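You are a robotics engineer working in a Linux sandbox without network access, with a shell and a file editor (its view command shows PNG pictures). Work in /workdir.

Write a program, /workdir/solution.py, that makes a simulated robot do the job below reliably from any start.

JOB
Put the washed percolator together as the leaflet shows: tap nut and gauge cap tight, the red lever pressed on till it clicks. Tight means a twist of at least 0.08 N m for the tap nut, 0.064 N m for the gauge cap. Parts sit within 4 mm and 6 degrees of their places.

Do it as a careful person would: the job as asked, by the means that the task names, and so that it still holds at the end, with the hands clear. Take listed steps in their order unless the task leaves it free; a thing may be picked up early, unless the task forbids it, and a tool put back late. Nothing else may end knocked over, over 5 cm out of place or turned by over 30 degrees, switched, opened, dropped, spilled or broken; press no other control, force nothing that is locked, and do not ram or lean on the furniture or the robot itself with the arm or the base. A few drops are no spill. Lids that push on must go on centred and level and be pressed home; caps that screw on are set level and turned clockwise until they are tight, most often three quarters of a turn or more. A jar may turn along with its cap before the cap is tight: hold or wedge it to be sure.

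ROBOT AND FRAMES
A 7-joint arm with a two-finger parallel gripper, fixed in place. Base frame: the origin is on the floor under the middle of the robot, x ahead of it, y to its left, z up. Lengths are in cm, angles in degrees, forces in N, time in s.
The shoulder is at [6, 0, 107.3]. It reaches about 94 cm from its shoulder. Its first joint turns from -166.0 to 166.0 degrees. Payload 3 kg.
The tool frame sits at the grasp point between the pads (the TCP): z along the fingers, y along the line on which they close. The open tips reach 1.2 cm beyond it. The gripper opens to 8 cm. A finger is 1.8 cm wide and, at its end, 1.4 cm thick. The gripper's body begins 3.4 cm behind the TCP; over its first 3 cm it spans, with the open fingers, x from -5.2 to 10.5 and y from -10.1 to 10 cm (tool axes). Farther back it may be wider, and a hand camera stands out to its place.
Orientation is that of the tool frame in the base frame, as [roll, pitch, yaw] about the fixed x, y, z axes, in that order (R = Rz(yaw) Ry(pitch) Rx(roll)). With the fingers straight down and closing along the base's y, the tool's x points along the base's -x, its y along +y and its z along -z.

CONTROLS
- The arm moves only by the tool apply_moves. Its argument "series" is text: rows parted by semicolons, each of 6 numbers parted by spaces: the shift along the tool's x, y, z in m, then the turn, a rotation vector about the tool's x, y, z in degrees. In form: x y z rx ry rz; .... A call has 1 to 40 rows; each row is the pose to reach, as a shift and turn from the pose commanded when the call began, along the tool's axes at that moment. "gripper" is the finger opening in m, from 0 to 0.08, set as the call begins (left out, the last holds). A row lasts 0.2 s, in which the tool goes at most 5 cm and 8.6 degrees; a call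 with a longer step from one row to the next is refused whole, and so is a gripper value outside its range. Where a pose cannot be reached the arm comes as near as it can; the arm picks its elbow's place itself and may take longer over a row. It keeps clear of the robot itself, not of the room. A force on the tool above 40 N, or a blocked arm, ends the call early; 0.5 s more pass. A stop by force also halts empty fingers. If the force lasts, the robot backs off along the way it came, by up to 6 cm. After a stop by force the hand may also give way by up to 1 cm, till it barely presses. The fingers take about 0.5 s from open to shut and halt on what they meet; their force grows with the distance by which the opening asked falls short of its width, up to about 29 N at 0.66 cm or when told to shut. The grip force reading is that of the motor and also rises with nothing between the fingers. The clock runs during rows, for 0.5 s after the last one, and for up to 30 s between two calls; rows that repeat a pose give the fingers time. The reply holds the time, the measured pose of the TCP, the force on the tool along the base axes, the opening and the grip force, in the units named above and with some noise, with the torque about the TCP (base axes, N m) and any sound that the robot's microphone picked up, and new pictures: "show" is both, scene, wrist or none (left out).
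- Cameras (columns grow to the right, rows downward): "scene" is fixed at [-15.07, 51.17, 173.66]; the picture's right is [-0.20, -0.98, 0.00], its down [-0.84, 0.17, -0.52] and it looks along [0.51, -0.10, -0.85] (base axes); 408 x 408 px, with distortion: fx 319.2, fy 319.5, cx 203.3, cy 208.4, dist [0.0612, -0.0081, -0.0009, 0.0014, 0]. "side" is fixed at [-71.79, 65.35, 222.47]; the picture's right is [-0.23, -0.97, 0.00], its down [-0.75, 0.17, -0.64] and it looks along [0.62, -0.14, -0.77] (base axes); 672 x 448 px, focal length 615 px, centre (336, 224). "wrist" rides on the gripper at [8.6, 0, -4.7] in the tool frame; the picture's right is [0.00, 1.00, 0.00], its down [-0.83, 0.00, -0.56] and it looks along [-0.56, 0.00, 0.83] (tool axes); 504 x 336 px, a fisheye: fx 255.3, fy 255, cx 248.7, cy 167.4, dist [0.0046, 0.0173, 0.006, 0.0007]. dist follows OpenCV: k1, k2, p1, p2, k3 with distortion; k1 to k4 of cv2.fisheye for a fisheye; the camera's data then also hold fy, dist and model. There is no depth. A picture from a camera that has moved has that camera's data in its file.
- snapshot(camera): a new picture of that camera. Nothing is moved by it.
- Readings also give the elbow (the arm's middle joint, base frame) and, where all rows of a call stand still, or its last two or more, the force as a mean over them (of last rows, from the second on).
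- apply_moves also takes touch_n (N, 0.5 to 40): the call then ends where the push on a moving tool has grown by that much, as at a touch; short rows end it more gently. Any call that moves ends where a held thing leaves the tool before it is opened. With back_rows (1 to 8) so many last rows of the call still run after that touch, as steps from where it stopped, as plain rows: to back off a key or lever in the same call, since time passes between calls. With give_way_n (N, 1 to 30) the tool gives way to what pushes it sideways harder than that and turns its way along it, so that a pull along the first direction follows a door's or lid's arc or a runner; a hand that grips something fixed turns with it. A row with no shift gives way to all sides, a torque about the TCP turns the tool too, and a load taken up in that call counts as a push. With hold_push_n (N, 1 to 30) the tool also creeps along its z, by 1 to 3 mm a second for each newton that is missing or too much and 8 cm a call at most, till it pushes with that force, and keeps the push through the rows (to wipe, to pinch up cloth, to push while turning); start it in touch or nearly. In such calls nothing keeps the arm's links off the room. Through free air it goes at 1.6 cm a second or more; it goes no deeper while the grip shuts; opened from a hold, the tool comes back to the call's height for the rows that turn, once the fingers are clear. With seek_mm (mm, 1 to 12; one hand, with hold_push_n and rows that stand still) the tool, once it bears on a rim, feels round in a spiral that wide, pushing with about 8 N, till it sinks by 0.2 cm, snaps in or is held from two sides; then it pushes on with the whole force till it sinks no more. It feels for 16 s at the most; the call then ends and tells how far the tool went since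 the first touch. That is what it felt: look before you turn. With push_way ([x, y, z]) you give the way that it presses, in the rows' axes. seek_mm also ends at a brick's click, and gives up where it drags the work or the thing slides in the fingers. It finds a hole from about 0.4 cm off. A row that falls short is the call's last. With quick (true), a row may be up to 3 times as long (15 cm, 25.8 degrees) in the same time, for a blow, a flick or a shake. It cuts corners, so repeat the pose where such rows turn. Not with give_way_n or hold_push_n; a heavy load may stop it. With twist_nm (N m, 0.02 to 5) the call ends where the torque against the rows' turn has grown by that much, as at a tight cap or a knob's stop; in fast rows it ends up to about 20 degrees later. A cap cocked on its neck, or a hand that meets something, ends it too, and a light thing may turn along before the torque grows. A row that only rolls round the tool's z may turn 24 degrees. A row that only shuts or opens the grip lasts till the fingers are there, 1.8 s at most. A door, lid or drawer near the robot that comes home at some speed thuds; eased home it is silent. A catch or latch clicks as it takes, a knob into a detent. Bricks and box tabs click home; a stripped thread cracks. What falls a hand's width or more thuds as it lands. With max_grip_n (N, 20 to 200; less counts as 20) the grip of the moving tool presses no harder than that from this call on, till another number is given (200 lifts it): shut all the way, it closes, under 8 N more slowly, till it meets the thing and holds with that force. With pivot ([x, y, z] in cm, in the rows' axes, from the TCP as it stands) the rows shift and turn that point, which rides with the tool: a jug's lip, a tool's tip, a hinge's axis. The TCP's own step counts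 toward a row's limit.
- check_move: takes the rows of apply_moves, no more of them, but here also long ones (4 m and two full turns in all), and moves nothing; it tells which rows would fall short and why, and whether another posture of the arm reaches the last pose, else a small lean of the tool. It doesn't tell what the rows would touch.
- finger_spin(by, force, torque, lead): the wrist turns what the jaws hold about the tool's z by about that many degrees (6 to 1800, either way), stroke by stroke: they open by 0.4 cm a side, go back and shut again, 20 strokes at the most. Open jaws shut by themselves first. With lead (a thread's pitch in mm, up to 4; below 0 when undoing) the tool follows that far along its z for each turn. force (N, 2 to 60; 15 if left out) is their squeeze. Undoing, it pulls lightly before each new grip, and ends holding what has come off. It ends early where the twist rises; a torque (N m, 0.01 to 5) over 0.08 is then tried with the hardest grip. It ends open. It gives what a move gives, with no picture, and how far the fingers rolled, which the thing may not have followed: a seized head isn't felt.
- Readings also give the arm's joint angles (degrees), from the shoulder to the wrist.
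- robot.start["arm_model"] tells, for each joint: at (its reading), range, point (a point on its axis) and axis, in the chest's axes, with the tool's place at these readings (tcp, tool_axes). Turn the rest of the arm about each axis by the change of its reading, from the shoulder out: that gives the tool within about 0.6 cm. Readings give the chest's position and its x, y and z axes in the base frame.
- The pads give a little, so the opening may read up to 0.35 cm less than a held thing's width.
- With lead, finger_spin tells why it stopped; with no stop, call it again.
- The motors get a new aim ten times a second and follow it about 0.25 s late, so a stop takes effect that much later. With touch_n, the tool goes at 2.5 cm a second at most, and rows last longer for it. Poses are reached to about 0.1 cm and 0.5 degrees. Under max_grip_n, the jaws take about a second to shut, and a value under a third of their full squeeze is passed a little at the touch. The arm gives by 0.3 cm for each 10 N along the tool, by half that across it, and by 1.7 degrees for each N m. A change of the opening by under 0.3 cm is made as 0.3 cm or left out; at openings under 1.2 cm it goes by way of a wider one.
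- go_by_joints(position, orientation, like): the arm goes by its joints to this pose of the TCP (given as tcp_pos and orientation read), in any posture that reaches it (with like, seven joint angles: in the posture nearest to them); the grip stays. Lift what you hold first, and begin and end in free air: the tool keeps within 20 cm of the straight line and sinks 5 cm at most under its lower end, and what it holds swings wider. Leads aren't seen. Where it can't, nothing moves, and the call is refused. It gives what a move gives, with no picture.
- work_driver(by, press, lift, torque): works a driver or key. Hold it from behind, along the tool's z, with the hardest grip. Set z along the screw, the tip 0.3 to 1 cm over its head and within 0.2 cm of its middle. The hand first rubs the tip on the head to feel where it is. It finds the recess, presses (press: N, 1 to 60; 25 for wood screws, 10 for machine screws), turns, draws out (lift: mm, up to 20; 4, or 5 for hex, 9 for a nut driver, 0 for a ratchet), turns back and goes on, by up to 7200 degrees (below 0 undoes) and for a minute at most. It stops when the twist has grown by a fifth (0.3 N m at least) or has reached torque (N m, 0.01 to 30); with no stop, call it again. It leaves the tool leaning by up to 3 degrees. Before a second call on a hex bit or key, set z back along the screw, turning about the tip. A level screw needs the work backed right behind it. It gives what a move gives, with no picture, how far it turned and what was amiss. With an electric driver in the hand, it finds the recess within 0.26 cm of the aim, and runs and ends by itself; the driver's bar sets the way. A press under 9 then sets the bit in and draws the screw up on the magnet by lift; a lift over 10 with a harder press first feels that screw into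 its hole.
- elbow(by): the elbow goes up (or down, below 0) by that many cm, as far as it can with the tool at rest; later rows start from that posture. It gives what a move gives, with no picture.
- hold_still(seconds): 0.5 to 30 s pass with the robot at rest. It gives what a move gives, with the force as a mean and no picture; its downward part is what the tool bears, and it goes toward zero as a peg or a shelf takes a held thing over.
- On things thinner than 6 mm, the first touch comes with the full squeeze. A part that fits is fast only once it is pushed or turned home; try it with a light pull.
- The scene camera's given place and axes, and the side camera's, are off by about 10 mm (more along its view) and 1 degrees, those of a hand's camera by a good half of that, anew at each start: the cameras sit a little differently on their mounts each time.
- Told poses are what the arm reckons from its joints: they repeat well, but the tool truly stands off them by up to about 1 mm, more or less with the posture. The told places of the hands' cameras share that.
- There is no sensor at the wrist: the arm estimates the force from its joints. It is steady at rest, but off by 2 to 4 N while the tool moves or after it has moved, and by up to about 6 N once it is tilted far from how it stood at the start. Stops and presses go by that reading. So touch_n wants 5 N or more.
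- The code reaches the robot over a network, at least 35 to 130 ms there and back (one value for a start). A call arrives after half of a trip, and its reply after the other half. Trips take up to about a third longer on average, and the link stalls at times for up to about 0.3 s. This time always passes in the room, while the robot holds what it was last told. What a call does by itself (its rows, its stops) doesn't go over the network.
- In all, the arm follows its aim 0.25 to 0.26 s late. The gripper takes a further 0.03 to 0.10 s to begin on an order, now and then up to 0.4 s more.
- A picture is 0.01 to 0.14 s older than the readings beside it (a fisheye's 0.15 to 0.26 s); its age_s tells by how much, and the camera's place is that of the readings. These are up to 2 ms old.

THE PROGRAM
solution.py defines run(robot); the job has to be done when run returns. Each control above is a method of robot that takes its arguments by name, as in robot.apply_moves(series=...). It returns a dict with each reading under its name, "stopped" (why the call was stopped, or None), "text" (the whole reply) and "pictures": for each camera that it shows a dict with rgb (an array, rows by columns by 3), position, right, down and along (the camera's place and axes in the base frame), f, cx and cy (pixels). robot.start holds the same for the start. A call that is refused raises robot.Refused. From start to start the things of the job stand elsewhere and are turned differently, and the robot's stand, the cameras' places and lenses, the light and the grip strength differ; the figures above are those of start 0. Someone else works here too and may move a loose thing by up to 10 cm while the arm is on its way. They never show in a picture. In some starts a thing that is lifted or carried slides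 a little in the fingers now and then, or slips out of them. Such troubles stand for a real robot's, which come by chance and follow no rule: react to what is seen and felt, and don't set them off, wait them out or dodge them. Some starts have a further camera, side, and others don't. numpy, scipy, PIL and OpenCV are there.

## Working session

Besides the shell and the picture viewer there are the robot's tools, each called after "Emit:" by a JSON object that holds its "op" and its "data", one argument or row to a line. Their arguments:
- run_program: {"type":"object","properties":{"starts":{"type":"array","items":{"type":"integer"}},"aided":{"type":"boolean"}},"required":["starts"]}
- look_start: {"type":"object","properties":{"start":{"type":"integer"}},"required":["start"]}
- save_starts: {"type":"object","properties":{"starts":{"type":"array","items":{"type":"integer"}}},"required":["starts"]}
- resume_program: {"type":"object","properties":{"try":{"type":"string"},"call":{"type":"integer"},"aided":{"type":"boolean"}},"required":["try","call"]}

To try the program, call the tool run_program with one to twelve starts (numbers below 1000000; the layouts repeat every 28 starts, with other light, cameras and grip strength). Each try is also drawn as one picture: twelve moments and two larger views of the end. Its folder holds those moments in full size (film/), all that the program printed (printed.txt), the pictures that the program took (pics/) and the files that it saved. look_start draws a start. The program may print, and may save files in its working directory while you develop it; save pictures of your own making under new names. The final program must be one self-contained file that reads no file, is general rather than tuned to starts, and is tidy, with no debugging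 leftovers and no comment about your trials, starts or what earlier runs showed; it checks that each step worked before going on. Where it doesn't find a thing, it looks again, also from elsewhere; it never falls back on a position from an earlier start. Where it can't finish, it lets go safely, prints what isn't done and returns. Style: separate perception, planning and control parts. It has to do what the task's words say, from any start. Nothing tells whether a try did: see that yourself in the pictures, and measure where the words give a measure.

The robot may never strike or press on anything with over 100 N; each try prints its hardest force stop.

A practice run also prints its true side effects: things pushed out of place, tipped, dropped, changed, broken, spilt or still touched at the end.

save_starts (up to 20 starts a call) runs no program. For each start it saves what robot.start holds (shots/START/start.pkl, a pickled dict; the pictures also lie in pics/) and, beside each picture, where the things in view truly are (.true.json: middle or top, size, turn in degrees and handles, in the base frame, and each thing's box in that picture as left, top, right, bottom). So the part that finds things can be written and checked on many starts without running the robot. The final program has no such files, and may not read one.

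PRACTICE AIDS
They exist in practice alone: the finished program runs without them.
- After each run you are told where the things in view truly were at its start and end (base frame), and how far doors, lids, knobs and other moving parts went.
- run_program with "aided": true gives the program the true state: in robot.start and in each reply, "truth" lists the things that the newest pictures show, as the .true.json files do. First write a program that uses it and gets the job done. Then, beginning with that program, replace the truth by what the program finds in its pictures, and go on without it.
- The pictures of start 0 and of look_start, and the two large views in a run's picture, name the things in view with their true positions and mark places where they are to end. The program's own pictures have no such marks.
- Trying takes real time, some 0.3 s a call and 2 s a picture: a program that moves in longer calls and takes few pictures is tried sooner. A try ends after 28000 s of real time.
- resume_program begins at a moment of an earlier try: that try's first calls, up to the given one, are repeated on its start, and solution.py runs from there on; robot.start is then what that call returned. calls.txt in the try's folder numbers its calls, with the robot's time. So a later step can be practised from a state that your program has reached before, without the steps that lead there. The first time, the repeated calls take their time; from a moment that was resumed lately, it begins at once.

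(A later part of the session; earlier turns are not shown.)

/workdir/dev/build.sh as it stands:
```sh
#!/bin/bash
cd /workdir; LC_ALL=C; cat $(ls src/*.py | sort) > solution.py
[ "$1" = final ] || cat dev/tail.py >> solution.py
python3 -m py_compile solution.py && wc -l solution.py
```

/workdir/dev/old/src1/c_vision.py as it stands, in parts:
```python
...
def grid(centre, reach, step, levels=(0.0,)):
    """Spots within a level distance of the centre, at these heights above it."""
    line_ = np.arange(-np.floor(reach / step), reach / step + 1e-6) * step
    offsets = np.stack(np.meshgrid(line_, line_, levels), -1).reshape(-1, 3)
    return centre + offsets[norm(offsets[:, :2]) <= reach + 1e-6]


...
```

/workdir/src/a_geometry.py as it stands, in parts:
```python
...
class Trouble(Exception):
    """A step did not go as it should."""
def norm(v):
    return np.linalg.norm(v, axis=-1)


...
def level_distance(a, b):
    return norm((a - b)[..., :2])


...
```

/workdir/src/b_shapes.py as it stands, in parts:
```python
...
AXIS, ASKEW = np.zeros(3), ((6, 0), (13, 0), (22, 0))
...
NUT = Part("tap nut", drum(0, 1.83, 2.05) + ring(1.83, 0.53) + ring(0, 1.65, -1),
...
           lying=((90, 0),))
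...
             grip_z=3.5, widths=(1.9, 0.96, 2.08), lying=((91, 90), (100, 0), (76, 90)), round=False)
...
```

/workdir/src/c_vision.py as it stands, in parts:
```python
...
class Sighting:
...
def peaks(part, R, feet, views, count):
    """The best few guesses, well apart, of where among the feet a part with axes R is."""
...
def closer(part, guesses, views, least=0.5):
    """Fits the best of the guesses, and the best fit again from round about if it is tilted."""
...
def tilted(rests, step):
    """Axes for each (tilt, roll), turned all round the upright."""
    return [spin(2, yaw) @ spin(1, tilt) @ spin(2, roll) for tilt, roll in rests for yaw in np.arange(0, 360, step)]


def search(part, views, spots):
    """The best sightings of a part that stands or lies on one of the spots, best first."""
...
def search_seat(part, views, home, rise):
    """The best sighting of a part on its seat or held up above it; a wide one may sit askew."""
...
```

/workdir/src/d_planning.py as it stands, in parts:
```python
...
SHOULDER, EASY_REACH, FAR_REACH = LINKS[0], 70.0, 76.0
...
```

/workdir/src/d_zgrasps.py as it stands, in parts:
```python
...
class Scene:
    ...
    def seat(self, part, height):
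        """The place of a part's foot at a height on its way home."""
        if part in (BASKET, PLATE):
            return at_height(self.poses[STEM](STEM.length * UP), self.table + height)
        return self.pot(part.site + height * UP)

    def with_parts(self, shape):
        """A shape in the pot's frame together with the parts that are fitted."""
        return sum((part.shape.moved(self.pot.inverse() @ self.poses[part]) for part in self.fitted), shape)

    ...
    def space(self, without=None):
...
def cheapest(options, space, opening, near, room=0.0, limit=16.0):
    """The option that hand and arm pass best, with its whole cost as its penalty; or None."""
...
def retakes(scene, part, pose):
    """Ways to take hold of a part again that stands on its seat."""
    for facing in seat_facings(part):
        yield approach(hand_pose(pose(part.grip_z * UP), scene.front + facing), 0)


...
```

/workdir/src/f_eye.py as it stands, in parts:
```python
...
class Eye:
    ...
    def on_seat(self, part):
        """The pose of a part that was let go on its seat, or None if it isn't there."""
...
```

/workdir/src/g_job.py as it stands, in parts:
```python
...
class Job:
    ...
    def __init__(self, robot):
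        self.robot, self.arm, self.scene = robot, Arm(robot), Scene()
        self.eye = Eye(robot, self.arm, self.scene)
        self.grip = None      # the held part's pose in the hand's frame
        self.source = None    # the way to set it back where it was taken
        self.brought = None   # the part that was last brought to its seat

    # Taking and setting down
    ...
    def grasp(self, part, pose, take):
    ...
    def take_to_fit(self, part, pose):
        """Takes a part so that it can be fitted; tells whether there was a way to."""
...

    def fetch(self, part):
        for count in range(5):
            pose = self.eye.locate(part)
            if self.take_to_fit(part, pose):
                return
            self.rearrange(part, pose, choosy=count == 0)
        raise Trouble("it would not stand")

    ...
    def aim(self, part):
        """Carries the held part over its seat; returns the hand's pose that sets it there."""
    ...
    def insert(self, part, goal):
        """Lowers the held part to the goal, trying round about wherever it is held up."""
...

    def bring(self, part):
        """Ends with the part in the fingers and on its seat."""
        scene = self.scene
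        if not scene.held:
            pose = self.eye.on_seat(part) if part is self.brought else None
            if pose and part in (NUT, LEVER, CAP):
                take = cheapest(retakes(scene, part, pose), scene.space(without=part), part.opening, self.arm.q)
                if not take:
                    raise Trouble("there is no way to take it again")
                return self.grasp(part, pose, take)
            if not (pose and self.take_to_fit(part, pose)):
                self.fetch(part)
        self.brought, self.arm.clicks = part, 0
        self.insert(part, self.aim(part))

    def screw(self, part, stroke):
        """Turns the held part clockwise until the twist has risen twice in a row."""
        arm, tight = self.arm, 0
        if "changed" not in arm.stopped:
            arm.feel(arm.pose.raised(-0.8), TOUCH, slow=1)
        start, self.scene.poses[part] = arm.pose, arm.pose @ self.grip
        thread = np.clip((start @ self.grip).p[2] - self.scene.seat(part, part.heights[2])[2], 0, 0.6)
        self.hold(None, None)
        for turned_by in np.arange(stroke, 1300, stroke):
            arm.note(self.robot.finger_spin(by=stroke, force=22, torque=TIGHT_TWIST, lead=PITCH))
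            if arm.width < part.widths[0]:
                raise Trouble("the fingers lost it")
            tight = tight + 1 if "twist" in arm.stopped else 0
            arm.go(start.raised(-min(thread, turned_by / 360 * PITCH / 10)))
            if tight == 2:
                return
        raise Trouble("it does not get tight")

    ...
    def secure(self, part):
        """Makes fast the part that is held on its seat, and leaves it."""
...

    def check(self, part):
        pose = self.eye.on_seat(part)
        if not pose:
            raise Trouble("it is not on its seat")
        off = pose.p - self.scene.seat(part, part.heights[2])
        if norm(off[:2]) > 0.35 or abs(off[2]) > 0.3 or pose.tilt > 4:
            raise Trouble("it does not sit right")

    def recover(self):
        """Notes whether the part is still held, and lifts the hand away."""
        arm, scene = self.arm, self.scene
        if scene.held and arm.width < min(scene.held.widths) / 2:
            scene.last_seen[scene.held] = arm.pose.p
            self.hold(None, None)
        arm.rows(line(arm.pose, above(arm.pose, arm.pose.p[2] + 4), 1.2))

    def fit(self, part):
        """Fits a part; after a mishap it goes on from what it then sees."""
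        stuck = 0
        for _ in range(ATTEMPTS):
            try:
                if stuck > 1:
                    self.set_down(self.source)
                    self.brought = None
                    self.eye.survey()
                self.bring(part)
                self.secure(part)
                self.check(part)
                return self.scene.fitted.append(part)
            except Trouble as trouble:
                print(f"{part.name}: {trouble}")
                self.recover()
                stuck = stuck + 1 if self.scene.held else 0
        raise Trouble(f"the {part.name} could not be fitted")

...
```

```bash
cd /workdir && (timeout 560 python3 dev/q1.py $(seq 0 13) > /tmp/qa.txt 2>&1 & timeout 560 python3 dev/q1.py $(seq 14 27) > /tmp/qb.txt 2>&1; wait); cat /tmp/qa.txt /tmp/qb.txt | cut -c1-190
```

```text
0 plu 0/1 | nut 0/2 | lev 1/1 | tub 0/1 | cap 0/0 | ste 6/2 L-30 d0.6 | bas 3/2 L-15 d0.6 | pla 0/1 | lid 0/0 8s
1 plu 0/2 | nut 0/2 | lev 0/0 | tub 0/1 | cap 0/0 | ste 4/1 L-22 | bas 5/1 L5 | pla 0/1 | lid 0/0 7s
2 plu 1/1 L5 | nut 0/2 | lev 0/0 | tub 0/1 | cap 0/1 | ste 3/1 L-15 | bas 2/2 L-10 d0.3 | pla 0/1 | lid 0/0 8s
3 plu 0/4 | nut 0/5 | lev 0/3 | tub 0/1 | cap 0/0 | ste 0/0 | bas 2/2 L-15 d0.6 | pla 0/1 | lid 0/0 9s
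4 plu 0/1 | nut 0/2 | lev 0/0 | tub 0/1 | cap 0/0 | ste 0/0 | bas 2/2 L-15 d0.6 | pla 0/1 | lid 0/0 6s
5 plu 0/2 | nut 0/2 | lev 0/0 | tub 0/1 | cap 0/0 | ste 4/1 L-22 | bas 4/2 L-15 d0.6 | pla 0/1 | lid 0/0 8s
6 plu 0/3 | nut 0/3 | lev 0/1 | tub 0/1 | cap 2/0 | ste 0/1 | bas 4/1 L5 | pla 0/1 | lid 0/1 10s
7 plu 0/3 | nut 0/3 | lev 0/2 | tub 1/1 L5 | cap 0/0 | ste 0/0 | bas 3/2 L-15 d0.6 | pla 0/1 | lid 0/0 10s
8 plu 0/2 | nut 0/3 | lev 0/1 | tub 0/1 | cap 0/0 | ste 4/1 L-22 | bas 2/2 L-15 d0.6 | pla 0/1 | lid 0/0 9s
9 plu 0/1 | nut 0/2 | lev 0/0 | tub 0/1 | cap 0/0 | ste 0/0 | bas 3/2 L-15 d0.6 | pla 0/1 | lid 0/0 6s
10 plu 0/1 | nut 0/2 | lev 0/0 | tub 0/1 | cap 0/0 | ste 6/2 L-30 d0.6 | bas 3/2 L-15 d0.6 | pla 0/1 | lid 0/0 6s
11 plu 0/2 | nut 0/2 | lev 0/1 | tub 0/1 | cap 0/0 | ste 6/1 L-22 | bas 2/2 L-15 d0.6 | pla 0/1 | lid 0/0 9s
12 plu 0/2 | nut 0/2 | lev 0/0 | tub 0/1 | cap 0/0 | ste 0/0 | bas 2/2 L-15 d0.6 | pla 0/1 | lid 0/0 6s
13 plu 1/1 L5 | nut 0/4 | lev 0/0 | tub 1/1 L5 | cap 0/0 | ste 3/1 L-15 | bas 2/2 L-15 d0.6 | pla 0/1 | lid 0/0 10s
14 plu 0/2 | nut 1/2 | lev 0/1 | tub 0/1 | cap 0/0 | ste 0/0 | bas 2/2 L-15 d0.6 | pla 0/1 | lid 0/0 6s
15 plu 1/1 L5 | nut 0/2 | lev 0/0 | tub 0/1 | cap 0/0 | ste 5/2 L-30 d0.6 | bas 5/2 L10 d0.6 | pla 0/1 | lid 0/0 5s
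16 plu 0/2 | nut 0/2 | lev 0/0 | tub 0/1 | cap 0/1 | *ste 10/0 L37 | bas 4/2 L-15 d0.6 | pla 0/1 | lid 0/0 8s
17 plu 0/2 | nut 0/2 | lev 0/1 | tub 1/1 L5 | cap 0/0 | ste 2/1 L10 | bas 4/2 L-15 d0.6 | pla 0/1 | lid 0/0 9s
18 plu 0/1 | nut 0/2 | lev 0/0 | tub 0/1 | cap 0/0 | ste 4/1 L-22 | bas 4/2 L-15 d0.6 | pla 0/1 | lid 0/0 7s
19 plu 0/1 | nut 0/2 | lev 0/0 | tub 0/1 | cap 0/0 | *ste 6/1 L45 | bas 6/2 L10 d0.6 | pla 0/1 | lid 0/0 6s
20 plu 0/2 | nut 0/3 | lev 1/1 | tub 0/1 | cap 1/0 | ste 1/0 L-5 | bas 3/2 L-15 d0.6 | pla 0/1 | lid 0/0 10s
21 plu 1/1 L5 | nut 0/2 | lev 0/1 | tub 0/1 | cap 0/1 | ste 0/0 | bas 2/2 L-15 d0.6 | pla 0/1 | lid 0/0 7s
22 plu 0/2 | nut 0/3 | lev 0/1 | tub 0/1 | cap 0/0 | ste 0/0 | bas 1/1 | pla 0/1 | lid 0/0 6s
23 plu 0/3 | nut 0/4 | lev 0/2 | tub 0/1 | cap 0/0 | ste 2/1 L10 | bas 2/1 L5 | pla 1/1 L-5 | lid 0/0 12s
24 plu 0/1 | nut 0/2 | lev 0/0 | tub 0/1 | cap 0/0 | ste 0/0 | bas 2/1 | pla 0/1 | lid 0/0 6s
25 plu 0/1 | nut 0/2 | lev 0/0 | tub 0/1 | cap 0/0 | ste 1/0 L5 | bas 2/1 L-5 | pla 0/1 | lid 0/0 6s
26 plu 0/1 | nut 0/2 | lev 0/2 | tub 0/1 | cap 0/0 | ste 2/1 L10 | bas 4/1 L5 | pla 0/1 | lid 0/0 8s
27 plu 0/1 | nut 0/2 | lev 0/2 | tub 0/1 | cap 0/0 | ste 8/1 L-22 | bas 3/2 L-15 d0.6 | pla 0/1 | lid 0/0 10s
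```

```bash
cd /workdir && grep -h -A7 'INJECT tap nut' runs/022_start2/trace.txt | cut -c1-150; grep -h 'search tap nut\|FAILED' runs/022_start2/trace.txt | cut -c1-150; echo; grep -h 'INJECT gauge\|search.*gauge\|FAILED' runs/022_start15/trace.txt | cut -c1-150 | head -12;  echo; grep -h 'INJECT filter\|search.*basket' runs/022_start18/trace.txt runs/022_start2/trace.txt | cut -c1-150 | awk 'NR<7||/INJ|seat/'; grep -h 'INJECT tap nut\|search tap nut' runs/022_start17/trace.txt | cut -c1-150 | head -12
```

```text
   INJECT tap nut [12.33 -18.95 20.29] t0.1 y152 #154
   #155 396s apply_ gripper=0.0513 [12.79 -13.92 21.82] F [3 0 -0] w5.12  heard: thud
   #156 397s apply_ gripper=0 [12.79 -13.90 21.81] F [3 0 -0] w0.00 
   !! aim injected drop
  !! bring injected drop
 > recover  #156
  = follow_pot [-0.01 -0.03 0.00] t0.0 y0
  = search_seat tap nut 2v q0.37 [16.80 0.21 12.67] t0.3 y-0 truth [-2.2 -17.4] z-0.1 t90
= search tap nut 2v q0.87 [13.41 -33.67 0.73] t0.3 y133 truth [13.4 -33.7] z0.8 t0
FAILED tap plunger  truth [20.1 -19.5] z-74.3 t90
  = search tap nut 2v q0.87 [13.49 -33.62 0.83] t0.1 y133 truth [13.5 -33.6] z0.8 t0
  = search tap nut 2v q0.65 [-1.85 -17.89 1.94] t82.5 y87 truth [-2.2 -17.4] z-0.1 t90
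  = search tap nut 2v q0.73 [-2.13 -18.43 2.98] t91.3 y103 truth [-2.2 -17.4] z-0.1 t90
  = search tap nut 2v q0.60 [-2.96 -16.11 2.36] t97.7 y-93 truth [-2.2 -17.4] z-0.1 t90
  = search tap nut 2v q0.70 [-2.14 -18.42 2.99] t92.1 y102 truth [-2.2 -17.4] z-0.1 t90
FAILED tap nut  truth [-2.2 -17.4] z-0.1 t90
FAILED tap lever  truth [17.4 -0.0] z10.5 t2
FAILED filter basket  truth [-0.1 0.1] z15.2 t0
FAILED spreader plate  truth [-0.6 17.9] z-0.2 t7

= search gauge cap 2v q0.74 [16.10 -18.52 0.79] t0.2 y133 truth [15.8 -18.6] z0.8 t0
  = search gauge cap 2v q0.75 [15.83 -18.67 0.83] t0.4 y133 truth [15.7 -18.7] z0.8 t0
   INJECT gauge cap [9.50 9.58 29.11] t0.3 y75 #433
  = search_seat gauge cap 2v q0.45 [10.19 9.41 24.07] t0.3 y0 truth [9.9 9.4] z23.5 t20
  = search gauge cap 2v q0.35 [11.94 -1.13 1.62] t88.1 y170 truth [9.9 9.4] z23.5 t20
  = search gauge cap 2v q0.55 [-7.55 -16.94 1.46] t98.4 y-89 truth [9.9 9.4] z23.5 t20
  = search gauge cap 2v q0.22 [-9.13 -16.92 1.46] t88.6 y-25 truth [9.9 9.4] z23.5 t20
  = search gauge cap 2v q0.16 [27.23 -15.77 1.57] t91.0 y-11 truth [9.9 9.4] z23.5 t20
  = search gauge cap 2v q0.51 [27.93 13.20 1.39] t90.9 y4 truth [9.9 9.4] z23.5 t20
  = search gauge cap 2v q0.37 [31.77 14.76 1.38] t90.3 y-171 truth [9.9 9.4] z23.5 t20
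  = search gauge cap 2v q0.24 [1.79 -16.57 2.34] t98.0 y-106 truth [9.9 9.4] z23.5 t20
  = search gauge cap 2v q0.46 [4.89 -17.16 1.23] t90.3 y-90 truth [9.9 9.4] z23.5 t20

= search filter basket 2v q0.72 [-4.13 24.38 0.79] t0.5 y135 truth [-4.1 24.4] z0.8 t0
  = search filter basket 2v q0.76 [-3.98 24.34 0.87] t0.3 y134 truth [-3.9 24.4] z0.8 t0
   INJECT filter basket [-0.12 0.14 24.23] t0.2 y-135 #389
  = search_seat filter basket 2v q0.87 [-0.06 -0.02 15.24] t0.6 y0 truth [-0.0 0.1] z15.2 t0
  = search filter basket 2v q0.34 [1.03 0.84 3.49] t22.1 y-136 truth [-0.0 0.1] z15.2 t0
  = search filter basket 2v q0.21 [10.91 -7.29 2.63] t9.5 y-10 truth [-0.0 0.1] z15.2 t0
  = search_seat filter basket 2v q0.87 [-0.04 -0.01 15.24] t0.7 y-0 truth [-0.0 0.1] z15.2 t0
   INJECT filter basket [0.19 0.00 26.51] t0.3 y165 #419
  = search_seat filter basket 2v q0.86 [-0.04 0.05 15.27] t0.5 y-0 truth [-0.1 0.1] z15.2 t0
  = search_seat filter basket 2v q0.85 [-0.04 0.04 15.24] t0.5 y-0 truth [-0.1 0.1] z15.2 t0
= search tap nut 2v q0.83 [17.38 -34.91 0.75] t0.4 y133 truth [17.3 -34.9] z0.8 t0
  = search tap nut 2v q0.86 [17.38 -34.90 0.86] t0.2 y133 truth [17.3 -34.9] z0.8 t0
   INJECT tap nut [14.20 -22.35 9.67] t0.4 y146 #142
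  = search tap nut 2v q0.61 [8.85 -17.53 2.17] t89.5 y-94 truth [10.4 -18.0] z-0.1 t159
  = search tap nut 2v q0.45 [10.53 -18.26 2.00] t95.4 y145 truth [10.4 -18.0] z-0.1 t159
  = search tap nut 2v q0.46 [10.60 -18.24 -0.19] t0.4 y133 truth [10.4 -18.0] z-0.1 t159
  = search tap nut 2v q0.63 [10.45 -18.15 -0.29] t0.5 y133 truth [10.4 -18.0] z-0.1 t159
  = search tap nut 2v q0.53 [10.58 -17.91 2.22] t97.5 y137 truth [10.4 -18.0] z-0.1 t159
  = search tap nut 2v q0.25 [25.43 -15.16 3.23] t105.6 y-2 truth [10.4 -18.0] z-0.1 t159
  = search tap nut 2v q0.63 [10.06 -18.53 1.67] t73.7 y59 truth [10.4 -18.0] z-0.1 t159
  = search tap nut 2v q0.45 [10.47 -17.88 0.75] t0.4 y133 truth [10.4 -18.0] z-0.1 t159
  = search tap nut 2v q0.36 [-7.35 28.95 2.13] t89.5 y98 truth [10.4 -18.0] z-0.1 t159
```

```bash
cd /workdir && for f in runs/*/trace.txt; do grep -H -B1 -A12 'left the tool' $f | grep -m3 'left the tool\|= search' | cut -c1-175; done | sed 's/runs.//; s/.trace.txt//; s/apply_//; s/  */ /g' | head -60
```

```text
017_start14: #135 373s [16.46 -28.19 9.44] F [0 -0 0] w0.00 stopped in row 7: the held thing left the tool; the commanded pose is now the measured one
017_start14: !! pick a move ended early (stopped in row 7: the held thing left the tool; the commanded pose is now the measured one)
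017_start14: !! fit a move ended early (stopped in row 7: the held thing left the tool; the commanded pose is now the measured one)
018_start0: #329 779s [2.92 -30.89 16.09] F [1 2 0] w0.00 stopped in row 3: the held thing left the tool; the commanded pose is 
018_start0- = search percolator lid 2v q0.89 [2.69 -31.04 0.76] t0.2 y135 truth [2.7 -31.0] z0.8 t0
018_start0- = search percolator lid 2v q0.88 [2.70 -31.07 0.77] t0.1 y135 truth [2.7 -31.0] z0.8 t0
018_start14: #259 653s [9.69 38.39 18.18] F [0 2 0] w0.00 stopped in row 5: the held thing left the tool; the commanded pose is heard: thud
018_start14- = search spreader plate 2v q0.90 [9.83 38.48 0.77] t0.1 y179 truth [9.8 38.5] z0.8 t0
018_start14- = search spreader plate 2v q0.87 [9.81 38.47 0.86] t0.3 y179 truth [9.8 38.5] z0.8 t0
019_start19: #305 752s [13.94 -24.60 19.56] F [1 -1 -0] w0.00 stopped in row 5: the held thing left the tool; the commanded pose is 
019_start19- = search pump stem 2v q0.73 [13.84 -24.70 0.85] t0.3 y179 truth [13.8 -24.6] z0.8 t0
019_start19- = search pump stem 2v q0.73 [13.86 -24.69 0.86] t0.1 y179 truth [13.8 -24.6] z0.8 t0
020_start22: #326 809s [-0.55 -30.13 20.51] F [-0 -2 -2] w0.00 stopped in row 5: the held thing left the tool; the commanded pose is 
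020_start22- = search percolator lid 2v q0.88 [-0.27 -29.65 0.72] t0.4 y132 truth [-0.2 -29.7] z0.8 t0
020_start22- = search percolator lid 2v q0.87 [-0.26 -29.62 0.77] t0.2 y132 truth [-0.2 -29.7] z0.8 t0
020_start8: #239 640s [-0.05 0.01 29.07] F [0 2 0] w0.00 stopped in row 6: the held thing left the tool; the commanded pose is heard: thud
020_start8- = search pump stem 2v q0.19 [-2.71 -21.84 3.48] t103.7 y113 truth [0.0 0.1] z8.0 t0
020_start8- = search pump stem 2v q0.40 [-5.54 27.80 2.11] t97.8 y-124 truth [0.0 0.1] z8.0 t0
021_start10: #128 357s go_by_ [18.29 -40.25 14.54] F [2 1 0] w0.00 the held thing left the tool; the commanded pose is now the measured o
021_start10: !! rearrange a move by the joints ended early (the held thing left the tool; the commanded pose is now the measured one)
021_start10: !! bring a move by the joints ended early (the held thing left the tool; the commanded pose is now the measured one)
022_start15: #353 733s [18.29 -37.02 9.34] F [-1 -0 -1] w0.00 stopped in row 7: the held thing left the tool; the commanded pose is 
022_start15- = search tap lever 2v q0.80 [18.26 -36.80 0.82] t0.5 y-167 truth [18.2 -36.9] z0.8 t0
022_start15- = search tap lever 2v q0.81 [18.25 -36.91 0.82] t0.2 y-167 truth [18.2 -36.9] z0.8 t0
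```

```bash
cd /workdir && sed -n '/^def best_first/,$p' src/c_vision.py; sed -n '/^class Part/,$p' src/b_shapes.py
```

```text
def best_first(sightings):
    return sorted(sightings, key=lambda sighting: -sighting.quality)


def sight(part, pose, views, least=0.5):
    """Fits a part that rests about at this pose."""
    tilt = 1.5 if pose.tilt < 5 else 8
    spread = (0.4, 0.4, 0.4, tilt, tilt, 0.01 if part.round else 20)
    pose = refine(part.shape, pose, views, spread, Pose(pose(part.middle), pose.R))
    return Sighting(pose, agreement(part.shape, pose, views, part.tint, least))


def peaks(part, R, feet, views, count):
    """The best few guesses, well apart, of where among the feet a part with axes R is."""
    scores = scan(part.shape, R, feet, views, part.tint) if len(feet) else np.zeros(0)
    for _ in range(count if len(feet) else 0):
        best = scores.argmax()
        yield Sighting(Pose(feet[best], R), scores[best])
        scores[norm(feet - feet[best]) < 0.8] = 0


def closer(part, guesses, views, least=0.5):
    """Fits the best of the guesses, and the best fit again from round about if it is tilted."""
    found = best_first(sight(part, guess.pose, views, least) for guess in best_first(guesses)[:10])
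    if found and found[0].pose.tilt > 4:
        best = found[0].pose
        for turn in (8 if best.tilt > 45 else 3) * np.concatenate([np.eye(3), -np.eye(3)]):
            found.append(sight(part, best.nudged([0, 0, 0, *turn], Pose(best(part.middle), best.R)), views, least))
    return best_first(found)


def tilted(rests, step):
    """Axes for each (tilt, roll), turned all round the upright."""
    return [spin(2, yaw) @ spin(1, tilt) @ spin(2, roll) for tilt, roll in rests for yaw in np.arange(0, 360, step)]


def search(part, views, spots):
    """The best sightings of a part that stands or lies on one of the spots, best first."""
    standing = [spin(2, yaw) for yaw in ((0,) if part.round else range(0, 180, 30))]
    found = []
    for turns in (standing, tilted(part.lying, min(20, 90 / part.length))) if views else ():
        core = part.resting(turns[0]) + turns[0] @ part.middle
        likely = spots[tinted(spots + core, views, part.tint)] if part.radius < 3 else spots
        guesses = [guess for R in turns
                   for guess in peaks(part, R, likely + part.resting(R), views, 4 if len(turns) == 1 else 1)]
        found = best_first(found + closer(part, guesses, views))
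        if part.radius > 3 and found[0].quality > 0.7:
            break
    return found


def search_seat(part, views, home, rise):
    """The best sighting of a part on its seat or held up above it; a wide one may sit askew."""
    feet = grid(home.p, 0.3 * part.radius + 0.1, 0.15, np.arange(-0.3, rise, 0.25))
    found = closer(part, [Sighting(home, 1), *peaks(part, home.R, feet, views, 4)], views, 0.1)[0]
    if found.quality < 0.6 and not part.site.any():
        feet = grid(home.p, 6, 0.4, np.arange(0, rise + 1.5, 0.4))
        guesses = [guess for R in [home.R, *tilted(ASKEW, 30)] for guess in peaks(part, R, feet, views, 1)]
        found = best_first([found, *closer(part, guesses, views, 0.3)])[0]
    return found


def hollowness(part, pose, z, view):
    """How much darker the middle of a part's end face at height z is than its border."""
    middle, border = (np.median(view.rgb[view.cells(view.sees(pose(z * UP + r * spokes(1)))[0])])
                      for r in (0.3 * part.radius, 0.87 * part.radius))
    return (border - middle) / (border + 10)


def tray_spots(views, centre, room):
    """Spots, well apart, on the floor of the blue tray that have this much free room around."""
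    step = 0.5
    ticks = np.arange(-28, 28, step)
    spots = centre + np.stack(np.meshgrid(ticks, ticks, [0.0]), -1)[:, :, 0]
    free = ndimage.binary_closing(tinted(spots, views, TRAY_BLUE))
    clear, found = ndimage.distance_transform_edt(free) * step, []
    while clear.max() > room and len(found) < 8:
        found.append(spots[np.unravel_index(clear.argmax(), clear.shape)])
        clear[norm(spots - found[-1]) < 3] = 0
    return found


def centred(grip):
    """A part's pose in the hand's frame once the pads have pushed it to the middle and squared it."""
    axis, across = unit(grip.axis * [1, 0, 1]), np.array([0.0, 1.0, 0.0])
    R = np.column_stack([np.cross(across, axis), across, axis])
    R = R @ spin(2, 90 * np.round(azimuth((R.T @ grip.R)[:, 0]) / 90))
    held = -grip.p @ grip.axis
    return Pose(grip(held * UP) * [1, 0, 1] - held * axis, R)


def sight_held(part, view, grip):
    """Where a part now sits between the fingers, in the hand's frame, and how sure that is.

    One view tells little about depth, so a turn is only believed where no plain slide fits.
    """
    hand = view.hand
    level = Pose(hand.p, spin(2, facing_of(hand)))

    def best(turns, slides, spread):
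        guesses = []
        for turn in turns:
            pose = hand @ Pose(R=spin(1, turn)) @ grip
            feet = pose.p + slides @ level.R.T
            scores = scan(part.shape, pose.R, feet, [view], part.tint)
            guesses.append(Sighting(Pose(feet[scores.argmax()], pose.R), scores.max()))
        poses = [refine(part.shape, guess.pose, [view], spread, level) for guess in best_first(guesses)[:4]]
        return best_first(Sighting(hand.inverse() @ pose, agreement(part.shape, pose, [view], part.tint, 0.25))
                          for pose in poses)[0]

    snug, sinks = (0.03, 0.05, 0.15, 0.4, 0.6, 0.01), np.arange(-2, 0.5, 0.1)
    kept, sunk = best([0], AXIS[None], snug), best([0], sinks[:, None] * UP, snug)
    found = sunk if sunk.quality > kept.quality + 0.08 else kept
    if found.quality < 0.6:
        slides = np.array([(x, 0, z) for x in np.arange(-1, 1.01, 0.1) for z in sinks])
        swung = best(np.arange(-30, 31, 3 if part.length < 10 else 1), slides, (0.2, 0.05, 0.2, 0.4, 3, 0.01))
        if swung.quality > found.quality + 0.2 and norm(swung.pose.axis - grip.axis) * part.length > 0.5:
            return swung
    return found


def seat_shift(shape, view):
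    """How far, on the level, the fitting that a part goes on stands off where it is thought to be."""
    seen = refine(shape, Pose(), [view], (0.15, 0.15, 0.02, 1e-3, 1e-3, 1e-3), Pose())
    if agreement(shape, seen, [view], least=0.25) < 0.3:
        raise Trouble("the percolator is no longer where it was")
    return seen.p


def squared(part, pose):
    """The pose set exactly upright, if a short part's tilt is too small to be told."""
    if part.length > 10 or pose.tilt > 3:
        return pose
    return Pose(pose(part.grip_z * UP) - part.grip_z * UP, spin(2, azimuth(pose.R[:, 0])))


class Part:
    """A loose part. Its frame is at its foot, with z along its axis as it is fitted."""
    name: str
    shape: Shape
    tint: tuple
    bulk: tuple           # (bottom, top, radius) of the drums that cover it
    side: int             # of the pot where it is looked for first: 1 left, -1 right
    site: np.ndarray      # its axis in the pot's frame when it is fitted
    heights: tuple        # of its foot: as it enters, when it is let go or worked, and when home
    grip_z: float         # where the fingers take it,
    widths: tuple         # how wide it is there and wherever else it may be held,
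    max_lean: float = 0   # and how far they may lean from its axis while it is fitted
    max_drop: float = 0   # how much higher it may be let go where the hand has no room
    lying: tuple = ()     # (tilt, roll) in which it rests when it doesn't stand
    round: bool = True

    @property
    def length(self):
        return max(top for _, top, _ in self.bulk)

    @property
    def radius(self):
        return max(radius for _, _, radius in self.bulk)

    @property
    def middle(self):
        return UP * self.length / 2

    @property
    def opening(self):
        return max(self.widths) + PLAY

    @property
    def distance(self):
        """From how far the camera sees it best."""
        return 13 + 0.55 * max(self.length, 2 * self.radius)

    def lowest(self, pose):
        return pose(self.shape.edges["point"])[:, 2].min()

    def resting(self, R):
        """From the spot of a surface under its middle to its foot, as it rests with axes R."""
        return at_height(-R @ self.middle, -self.lowest(Pose(R=R)))


AXIS, ASKEW = np.zeros(3), ((6, 0), (13, 0), (22, 0))
PLUNGER = Part("tap plunger", turned((0, 0.78), (0.35, 1.0), (2.05, 1.0)) + drum(2.05, 4.88, 0.5),
               PALE, ((0, 2.05, 1.0), (2.05, 4.88, 0.5)), 1, TAP, (TAP_Z, 9.9, 9.4),
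               grip_z=4.2, widths=(1.0, 2.0), max_lean=45, max_drop=1.2, lying=((90, 0),))
NUT = Part("tap nut", drum(0, 1.83, 2.05) + ring(1.83, 0.53) + ring(0, 1.65, -1),
           DARK, ((0, 1.83, 2.05),), 1, TAP, (14.3, 11.8, 11.2), grip_z=1.6, widths=(4.15,),
           lying=((90, 0),))
LEVER = Part("tap lever", drum(0, 1.55, 1.04) + box((-0.48, 0.48), (-0.97, 0.97), (1.3, 4.55), 0.2)
             + ring(0, 0.62, -1), RED, ((0, 1.55, 1.05), (1.55, 4.6, 1.0)), 1, TAP, (14.3, 13.55, 13.15),
             grip_z=3.5, widths=(1.9, 0.96, 2.08), lying=((91, 90), (100, 0), (76, 90)), round=False)
TUBE = Part("sight tube", drum(0, 16.6, 0.61), SKY, ((0, 16.6, 0.61),), -1, GAUGE, (RIM_Z, 9.8, 9.55),
            grip_z=16.0, widths=(1.2,), max_lean=45, lying=((90, 0),))
CAP = Part("gauge cap", turned((0, 1.47), (2.95, 1.47), (3.1, 1.33)) + ring(0, 1.1, -1), DARK,
           ((0, 3.1, 1.5),), 1, GAUGE, (26.15, 24.2, 23.6), grip_z=2.6, widths=(3.0,), lying=((90, 0),))
STEM = Part("pump stem", drum(0, 0.9, 2.22) + drum(0.9, 15.15, 0.49) + drum(7.0, 7.15, 1.32), PALE,
            ((0, 0.9, 2.22), (0.9, 15.15, 0.5), (6.8, 7.15, 1.32)), -1, AXIS, (9.3, 8.1, 8.0),
            grip_z=14.4, widths=(1.0,), max_lean=30, max_drop=0.6, lying=((97, 0),))
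BASKET = Part("filter basket", drum(0, 5, 7) + ring(5, 0.9, sunk=0.1) + ring(5, 0.52, sunk=0.1), PALE,
              ((0, 5, 7),), -1, AXIS, (23.15, 16.8, 15.2), grip_z=4.8, widths=(1.8,), max_lean=15, max_drop=1.8,
              lying=ASKEW)
PLATE = Part("spreader plate", drum(0, 0.35, 7.19) + drum(0.35, 2.03, 1.08) + ring(2.03, 0.52), PALE,
             ((0, 0.35, 7.19), (0.35, 2.03, 1.08)), -1, AXIS, (23.15, 20.25, 20.22),
             grip_z=1.8, widths=(2.15,), max_lean=10, max_drop=1.2, lying=ASKEW)
LID = Part("percolator lid", drum(0, 1.2, 9.4) + turned((1.2, 10.3), (2.7, 2)) + drum(3.6, 5.06, 1.66), PALE,
           ((0, 1.6, 10.3), (1.6, 2.7, 7), (2.7, 5.06, 1.66)), 1, AXIS, (RIM_Z, 23.7, 23.68),
           grip_z=4.3, widths=(3.3,), lying=ASKEW)
PARTS = (PLUNGER, NUT, LEVER, TUBE, CAP, STEM, BASKET, PLATE, LID)
```

```bash
cd /workdir && for s in 2 15 17 18; do echo == $s; awk '/INJECT/{print; n=$3} /truth/&&n&&$0~n{sub(/.*truth/,"      -> truth"); print; n=""}' runs/022_start$s/trace.txt | cut -c1-100 | paste - - | sed 's/  */ /g'; done
```

```text
== 2
 INJECT tap plunger [18.59 -31.28 5.81] t0.3 y121 #42	 -> truth [20.1 -19.5] z-74.3 t90
 INJECT tap nut [12.33 -18.95 20.29] t0.1 y152 #154	 -> truth [-2.2 -17.4] z-0.1 t90
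 INJECT tap lever [14.30 -39.59 23.18] t0.2 y-168 #251	 -> truth [14.3 -39.5] z0.8 t0
 INJECT filter basket [0.19 0.00 26.51] t0.3 y165 #419	 -> truth [-0.1 0.1] z15.2 t0
 INJECT spreader plate [-0.29 12.79 26.57] t0.2 y-166 #553	 -> truth [-0.6 17.9] z-0.2 t7
 INJECT percolator lid [-0.06 0.08 27.51] t0.3 y-180 #587	 -> truth [-0.2 0.2] z23.7 t0
== 15
 INJECT tap plunger [12.23 -31.72 18.17] t0.3 y125 #38	 -> truth [15.8 -23.4] z0.4 t90
 INJECT tap nut [17.47 0.01 16.71] t0.3 y-158 #187	 -> truth [17.4 -0.0] z11.8 t0
 INJECT tap lever [14.50 -31.31 6.50] t90.7 y2 #311	 -> truth [16.5 -31.3] z0.7 t91
 INJECT gauge cap [9.50 9.58 29.11] t0.3 y75 #433	 -> truth [9.9 9.4] z23.5 t20
 INJECT pump stem [-2.68 24.75 26.56] t0.4 y143 #615	 -> truth [-5.1 30.1] z0.9 t54
== 17
 INJECT tap plunger [18.48 -42.66 5.85] t0.1 y134 #37	 -> truth [33.2 -38.0] z-74.4 t90
 INJECT tap nut [14.20 -22.35 9.67] t0.4 y146 #142	 -> truth [10.4 -18.0] z-0.1 t159
 INJECT tap lever [15.10 -31.22 17.38] t0.1 y139 #348	 -> truth [15.1 -30.9] z0.8 t0
 INJECT sight tube [14.90 20.93 26.44] t0.4 y103 #414	 -> truth [15.2 20.9] z0.8 t4
 INJECT gauge cap [15.68 -31.56 29.12] t0.1 y119 #472	 -> truth [15.7 -31.5] z0.8 t0
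== 18
 INJECT tap nut [13.98 -12.55 12.83] t0.1 y170 #67	 -> truth [14.0 -12.4] z0.0 t0
 INJECT tap lever [21.95 -20.67 6.06] t90.2 y88 #159	 -> truth [24.2 -33.9] z-74.5 t100
 INJECT gauge cap [16.42 -22.79 29.22] t0.1 y104 #285	 -> truth [16.5 -22.7] z0.8 t0
 INJECT pump stem [-0.07 0.02 9.74] t0.1 y120 #356	 -> truth [-0.1 0.1] z8.0 t0
 INJECT filter basket [-0.12 0.14 24.23] t0.2 y-135 #389	 -> truth [-0.0 0.1] z15.2 t0
 INJECT spreader plate [-0.16 0.06 26.48] t0.1 y180 #505	 -> truth [-0.1 0.1] z20.2 t0
```

View /workdir/runs/022_start2/film.png

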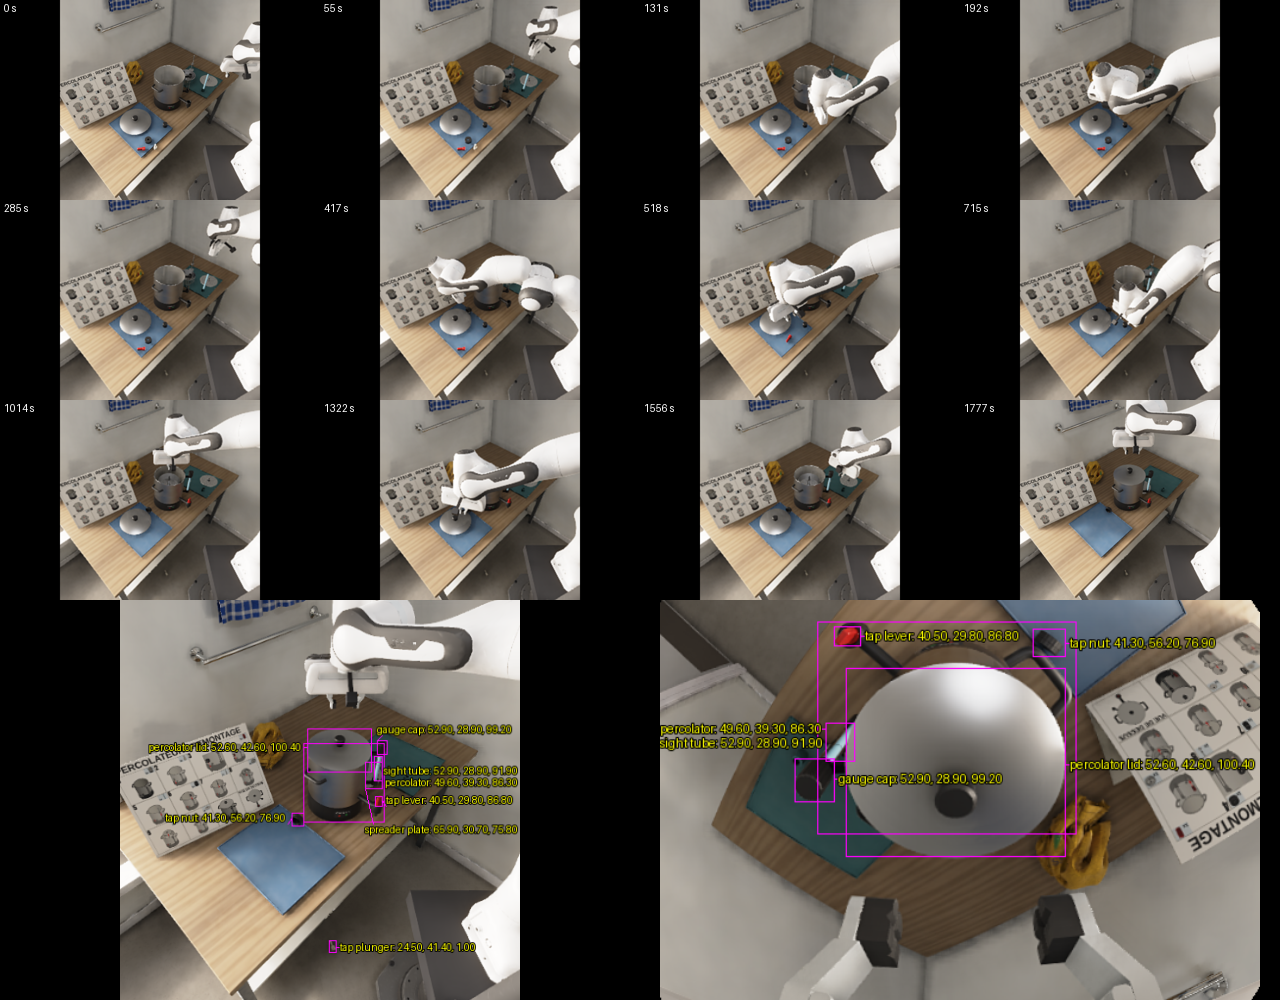

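```bash
cd /workdir && python3 - <<'EOF'
p='src/c_vision.py'; s=open(p).read()
old=s[s.index('def search_seat'):s.index('def hollowness')]
new='''def search_seat(part, views, home, rise):
    """The best sighting of a part that is on its seat, held up above it, or askew on it."""
    feet = grid(home.p, 0.3 * part.radius + 0.1, 0.15, np.arange(-0.3, rise, 0.25))
    found = closer(part, [Sighting(home, 1), *peaks(part, home.R, feet, views, 4)], views, 0.1)[0]
    if found.quality < 0.6:
        reach, step = (1, 0.2) if part.site.any() else (6, 0.4)
        feet = grid(home.p, reach, step, np.arange(0, rise + 1.5, step))
        guesses = [guess for R in [home.R, *tilted(ASKEW, 30)] for guess in peaks(part, R, feet, views, 1)]
        askew = closer(part, guesses, views, 0.3)[0]
        if askew.quality > max(found.quality + 0.1, 0.55):
            return askew
    return found


'''
s=s.replace(old,new); open(p,'w').write(s)

p='src/d_zgrasps.py'; s=open(p).read()
s=s.replace('''    def with_parts(self, shape):''','''    def near_seat(self, part):
        """Whether a part was up by its seat when it was last seen or held."""
        place = self.poses[part].p if part in self.poses else self.last_seen.get(part, SHOULDER)
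        return place[2] > self.table + 5 and level_distance(place, self.pot(part.site)) < 10

    def sits_right(self, part, pose):
        off = pose.p - self.seat(part, part.heights[2])
        return norm(off[:2]) < 0.35 and abs(off[2]) < 0.3 and pose.tilt < 4

    def with_parts(self, shape):''')
open(p,'w').write(s)

p='src/g_job.py'; s=open(p).read()
s=s.replace('''        self.brought = None   # the part that was last brought to its seat
''','')
old=s[s.index('    def bring(self'):s.index('    def screw(self')]
s=s.replace(old,'')
s=s.replace('''    def fetch(self, part):''','''    def retake(self, part, pose):
        """Takes hold of a part again that stands on its seat, and leaves it there."""
        take = cheapest(retakes(self.scene, part, pose), self.scene.space(without=part), part.opening, self.arm.q)
        if not take:
            raise Trouble("there is no way to take it again")
        self.grasp(part, pose, take)

    def fetch(self, part):''')
old=s[s.index('    def check(self'):s.index('    def recover(self')]
s=s.replace(old,'''    def attempt(self, part):
        """Tries to fit a part from wherever it is, and looks whether that has worked."""
        scene, fastened = self.scene, part in (NUT, LEVER, CAP)
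        pose = self.eye.on_seat(part) if not scene.held and scene.near_seat(part) else None
        if pose and not fastened and scene.sits_right(part, pose):
            return
        if pose and fastened and pose.tilt < 8:
            self.retake(part, pose)
        else:
            if not (scene.held or pose and self.take_to_fit(part, pose)):
                self.fetch(part)
            self.arm.clicks = 0
            self.insert(part, self.aim(part))
        self.secure(part)
        pose = self.eye.on_seat(part)
        if not pose:
            raise Trouble("it is not on its seat")
        if not scene.sits_right(part, pose):
            raise Trouble("it does not sit right")

''')
s=s.replace('''                    self.brought = None
''','')
s=s.replace('''                self.bring(part)
                self.secure(part)
                self.check(part)
''','''                self.attempt(part)
''')
open(p,'w').write(s)
EOF
cat dev/tail.py | cut -c1-220; grep -h -A14 'INJECT spreader' runs/022_start2/trace.txt | cut -c1-150 | tail -3; awk '/INJECT spreader/{p=1} p' runs/022_start2/trace.txt | sed -n '15,24p' | cut -c1-150
```

```text
# ---------------------------------------------------------------- dev tracing
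import json, pickle, re, time as _time, traceback
_LOG=[]; _T=open('trace.txt','w'); _depth=[0]; _S={}
def _w(*a): _T.write(' '*_depth[0]+' '.join(str(x) for x in a)+'\n'); _T.flush()
def _f(v,n=2): return '['+' '.join(f'{x:.{n}f}' for x in v)+']'
def _pp(P,rel=True):
    pot=_S['job'].scene.pot if rel else None
    Q=pot.inverse()@P if pot is not None else P
    return _f(Q.p)+' t%.1f y%.0f'%(Q.tilt,azimuth(Q.R[:,0]) if Q.tilt<45 else azimuth(Q.axis))
def _gp(G): return _f(G.p)+' lean %.1f side %.1f'%(np.degrees(np.arctan2(G.axis[0],-G.axis[2])),np.degrees(np.arcsin(G.axis[1])))
class _Proxy:
    def __init__(s,r): s.r=r; s.Refused=r.Refused; s.start=r.start; s.n=0; s.truth={}; _LOG.append(('start',{},r.start))
    def __getattr__(s,name):
        def call(**k):
            s.n+=1
            try: rep=getattr(s.r,name)(**k)
            except s.Refused as e: _LOG.append((name,k,e.args)); _w('#%d'%s.n,name,'REFUSED',e); raise
            _LOG.append((name,k,rep))
            for t in (rep.get('truth') or []) if name=='snapshot' else []:
                o=s.truth.get(t['name']); s.truth[t['name']]=t
                if o and norm(np.array(o['centre'])-t['centre'])>0.9 and t['name']!=_S.get('last'): _w('MOVED',t['name'],o['centre'],t['centre'],'#%d'%s.n)
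            if name!='snapshot':
                o={a:b for a,b in k.items() if a not in('series','position','orientation','like')}
                snd=[l for l in rep['text'].split('\n') if re.search('sound|heard|click|thud|crack|microph',l)]
                if name=='finger_spin' and rep['stopped']: snd=[l for l in rep['text'].split('\n') if 'roll' in l][:1]+snd
                if o or rep['stopped'] or snd or name!='apply_moves':
                    pot=_S['job'].scene.pot; p=np.array(rep['tcp_pos']); p=pot.inverse()(p) if pot is not None else p
                    _w('#%d %.0fs'%(s.n,rep['time']),name[:6],*[f'{a}={b:.3g}' for a,b in o.items() if np.isscalar(b)],_f(p),'F',_f(rep['contact_force'],0),'w%.2f'%rep['grip_width'],('TOUCH' if 'changed by as much' in (r
            return rep
        return call
def _wrap(owner,name,show=None,head=None):
    f=owner[name] if isinstance(owner,dict) else getattr(owner,name)
    def g(*a,**k):
        if head and name not in('bring','secure','check'): _w('>',name,head(*a),'#%d'%_S['robot'].n)
        if head: _depth[0]+=1
        try: r=f(*a,**k)
        except Trouble as e: _w('!!',name,e); raise
        finally:
            if head: _depth[0]-=1
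        if show: _w('=',name,show(r,*a))
        return r
    if isinstance(owner,dict): owner[name]=g
    else: setattr(owner,name,g)
_G=globals()
def _th(part,P):
    t=_S['robot'].truth.get(part.name)
    return '' if not t else ' dz%.2f t%d/%.0f'%(part.lowest(P)-t['foot_top_z'][0],t['tilt'],P.tilt)
def _tr(part):
    t=_S['robot'].truth.get(part.name)
    return '' if not t else ' truth %s z%.1f t%d'%(_f(_S['job'].scene.pot.inverse()(np.array(t['centre']))[:2],1),t['foot_top_z'][0]-74,t['tilt'])
_wrap(_G,'calibrate',lambda r,*a:'%d views q%.2f %s'%(len(a[0]),r[2],_pp(r[1],False)))
_wrap(_G,'search',lambda r,p,v,*a:'%s %dv '%(p.name,len(v))+('q%.2f %s'%(r[0].quality,_pp(r[0].pose)) if r else 'none')+_tr(p))
_wrap(_G,'search_seat',lambda r,p,v,*a:'%s %dv q%.2f %s'%(p.name,len(v),r.quality,_pp(r.pose))+_tr(p))
_wrap(_G,'sight_held',lambda r,p,v,g:'q%.2f %s was %s'%(r.quality,_gp(r.pose),_gp(g))+_th(p,v.hand@r.pose))
_wrap(_G,'follow_pot',lambda r,*a:_pp(r) if r else 'none')
_wrap(_G,'seat_shift',lambda r,*a:_f(r))
_wrap(_G,'hollowness',lambda r,*a:'%.2f'%r)
_wrap(_G,'tray_spots',lambda r,*a:len(r))
_wrap(_G,'plan_transfer',lambda r,*a:'none' if not r else ' '.join('%.1f %s'%(o.penalty,_pp(o.hand)) for o in r))
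_wrap(Eye,'confirm',lambda r,s,p,P:_f(r.p-P.p))
for _n in ('fit','bring','secure','check','pick','rearrange','insert','screw','press','recover','aim'):
    if hasattr(Job,_n): _wrap(Job,_n,head=lambda s,p=None,*a:getattr(p,'name',''))
def _keep(r,*a):
    json.dump({'cal':[r[0].correction.p.tolist(),r[0].correction.R.tolist()],'gains':[float(g) for g in r[0].gains],'pot':[r[1].p.tolist(),r[1].R.tolist()]},open('state.json','w')); return ''
_wrap(_G,'calibrate',_keep)
_SM=[]
_view=Eye.view
def _v(s):
    v=_view(s); v.n=_S['robot'].n; return v
Eye.view=_v
def _P(P): return [P.p.round(3).tolist(),to_rotvec(P.R).round(3).tolist()]
def _sample(name,get):
    f=_G[name]
    def g(part,views,*a):
        r=f(part,views,*a); s=get(r); t=_S['robot'].truth.get(part.name) or {}
        if s: _SM.append(dict(kind=name,part=part.name,ns=[v.n for v in (views if isinstance(views,list) else [views])],pose=_P(s.pose),q=round(float(s.quality),3),was=_P(a[0]) if isinstance(a[0],Pose) else None,pot=_P(_
        return r
    _G[name]=g
_sample('search',lambda r:r and r[0]); _sample('search_seat',lambda r:r); _sample('sight_held',lambda r:r)
_hold=Job.hold
def _h(s,p,g):
    if p: _S['last']=p.name
    _hold(s,p,g)
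Job.hold=_h
_init=Job.__init__
def _i(s,r): _S['job']=s; _init(s,r)
Job.__init__=_i
_run=run
def run(robot):
    _S['robot']=_Proxy(robot); t0=_time.process_time()
    try: _run(_S['robot'])
    except Exception: _w(traceback.format_exc()); print('CRASH',traceback.format_exc()[-300:])
    finally:
        if getattr(robot,'replay',None) is not True: json.dump(_SM,open('samples.json','w'),separators=(',',':'))
        _w('cpu %.0f'%(_time.process_time()-t0))
        if getattr(robot,'replay',None) is not True: json.dump([(n,{},{k:v for k,v in r.items() if k not in('truth','text','elbow','chest axes','chest position','arm_model','pictures')}|{'text':'heard: snap'*('snap' in r
   #567 1722s apply_ touch_n=8 [-0.33 -0.04 21.44] F [3 -0 2] w3.39 
   #568 1723s apply_ gripper=0 [-0.32 -0.04 21.44] F [3 -0 2] w0.94 
   #569 1724s apply_ gripper=0.0335 [-0.32 -0.04 21.44] F [3 -1 2] w3.34 
   #569 1724s apply_ gripper=0.0335 [-0.32 -0.04 21.44] F [3 -1 2] w3.34 
   !! pick the fingers missed it
  !! bring the fingers missed it
 > recover  #570
 !! fit the spreader plate could not be fitted
FAILED spreader plate  truth [-0.6 17.9] z-0.2 t7
> fit percolator lid #571
  = search percolator lid 2v q0.79 [-2.65 -29.46 0.80] t0.4 y133 truth [-2.6 -29.4] z0.8 t0
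  = plan_transfer 0.4 [-2.62 -29.45 5.09] t180.0 y-92 0.5 [0.00 0.00 28.00] t180.0 y-92
  > pick percolator lid #575
```

```bash
cd /workdir && sed -i "s/('fit','bring','secure','check','pick'/('fit','attempt','retake','secure','pick'/; s/name not in('bring','secure','check')/name not in('attempt','secure')/" dev/tail.py && dev/build.sh && python3 - <<'EOF'
import glob,re,collections
D=collections.defaultdict(lambda:([],[]))
for f in sorted(glob.glob('/workdir/runs/0[12]*/trace.txt')):
    if int(f.split('/')[3][:3])<18: continue
    for l in open(f):
        m=re.search(r'search_seat (\w+ \w+) \dv q([\d.]+) \[(\S+) (\S+) (\S+)\] t(\S+) y\S+ truth \[(\S+) (\S+)\] z(\S+)',l)
        if m:
            q,x,y,z,t,X,Y,Z=map(float,m.groups()[1:]); ok=abs(x-X)+abs(y-Y)+abs(z-Z)<2.5
            D[m.group(1)][not ok].append(q if ok else (q,z,f.split('/')[3]))
for k,(a,b) in D.items(): print(k,len(a),sorted(a)[:4],'med',sorted(a)[len(a)//2],'ABSENT',b)
EOF
```

```text
1807 solution.py
tap plunger 28 [0.76, 0.78, 0.82, 0.83] med 0.87 ABSENT [(0.15, 10.43, '022_start15'), (0.19, 9.45, '022_start2'), (0.16, 9.4, '022_start2')]
tap nut 29 [0.59, 0.59, 0.61, 0.63] med 0.68 ABSENT [(0.28, 10.98, '022_start17'), (0.28, 10.98, '022_start17'), (0.36, 11.11, '022_start18'), (0.37, 12.67, '022_start2'), (0.36, 12.59, '022_start2')]
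tap lever 28 [0.32, 0.51, 0.55, 0.73] med 0.77 ABSENT [(0.06, 14.45, '019_start19'), (0.09, 12.43, '022_start17'), (0.1, 12.75, '022_start2')]
sight tube 30 [0.56, 0.59, 0.59, 0.61] med 0.66 ABSENT [(0.14, 9.47, '022_start17')]
gauge cap 32 [0.38, 0.39, 0.39, 0.41] med 0.72 ABSENT [(0.35, 24.47, '021_start2'), (0.34, 24.99, '021_start2'), (0.3, 27.17, '022_start17'), (0.37, 26.56, '022_start18')]
pump stem 24 [0.7, 0.7, 0.71, 0.71] med 0.76 ABSENT [(0.39, 9.14, '022_start15'), (0.4, 7.28, '022_start15')]
filter basket 26 [0.83, 0.84, 0.84, 0.85] med 0.88 ABSENT []
spreader plate 24 [0.84, 0.85, 0.85, 0.86] med 0.88 ABSENT [(0.65, 19.66, '022_start2')]
percolator lid 24 [0.81, 0.82, 0.82, 0.82] med 0.87 ABSENT []
```

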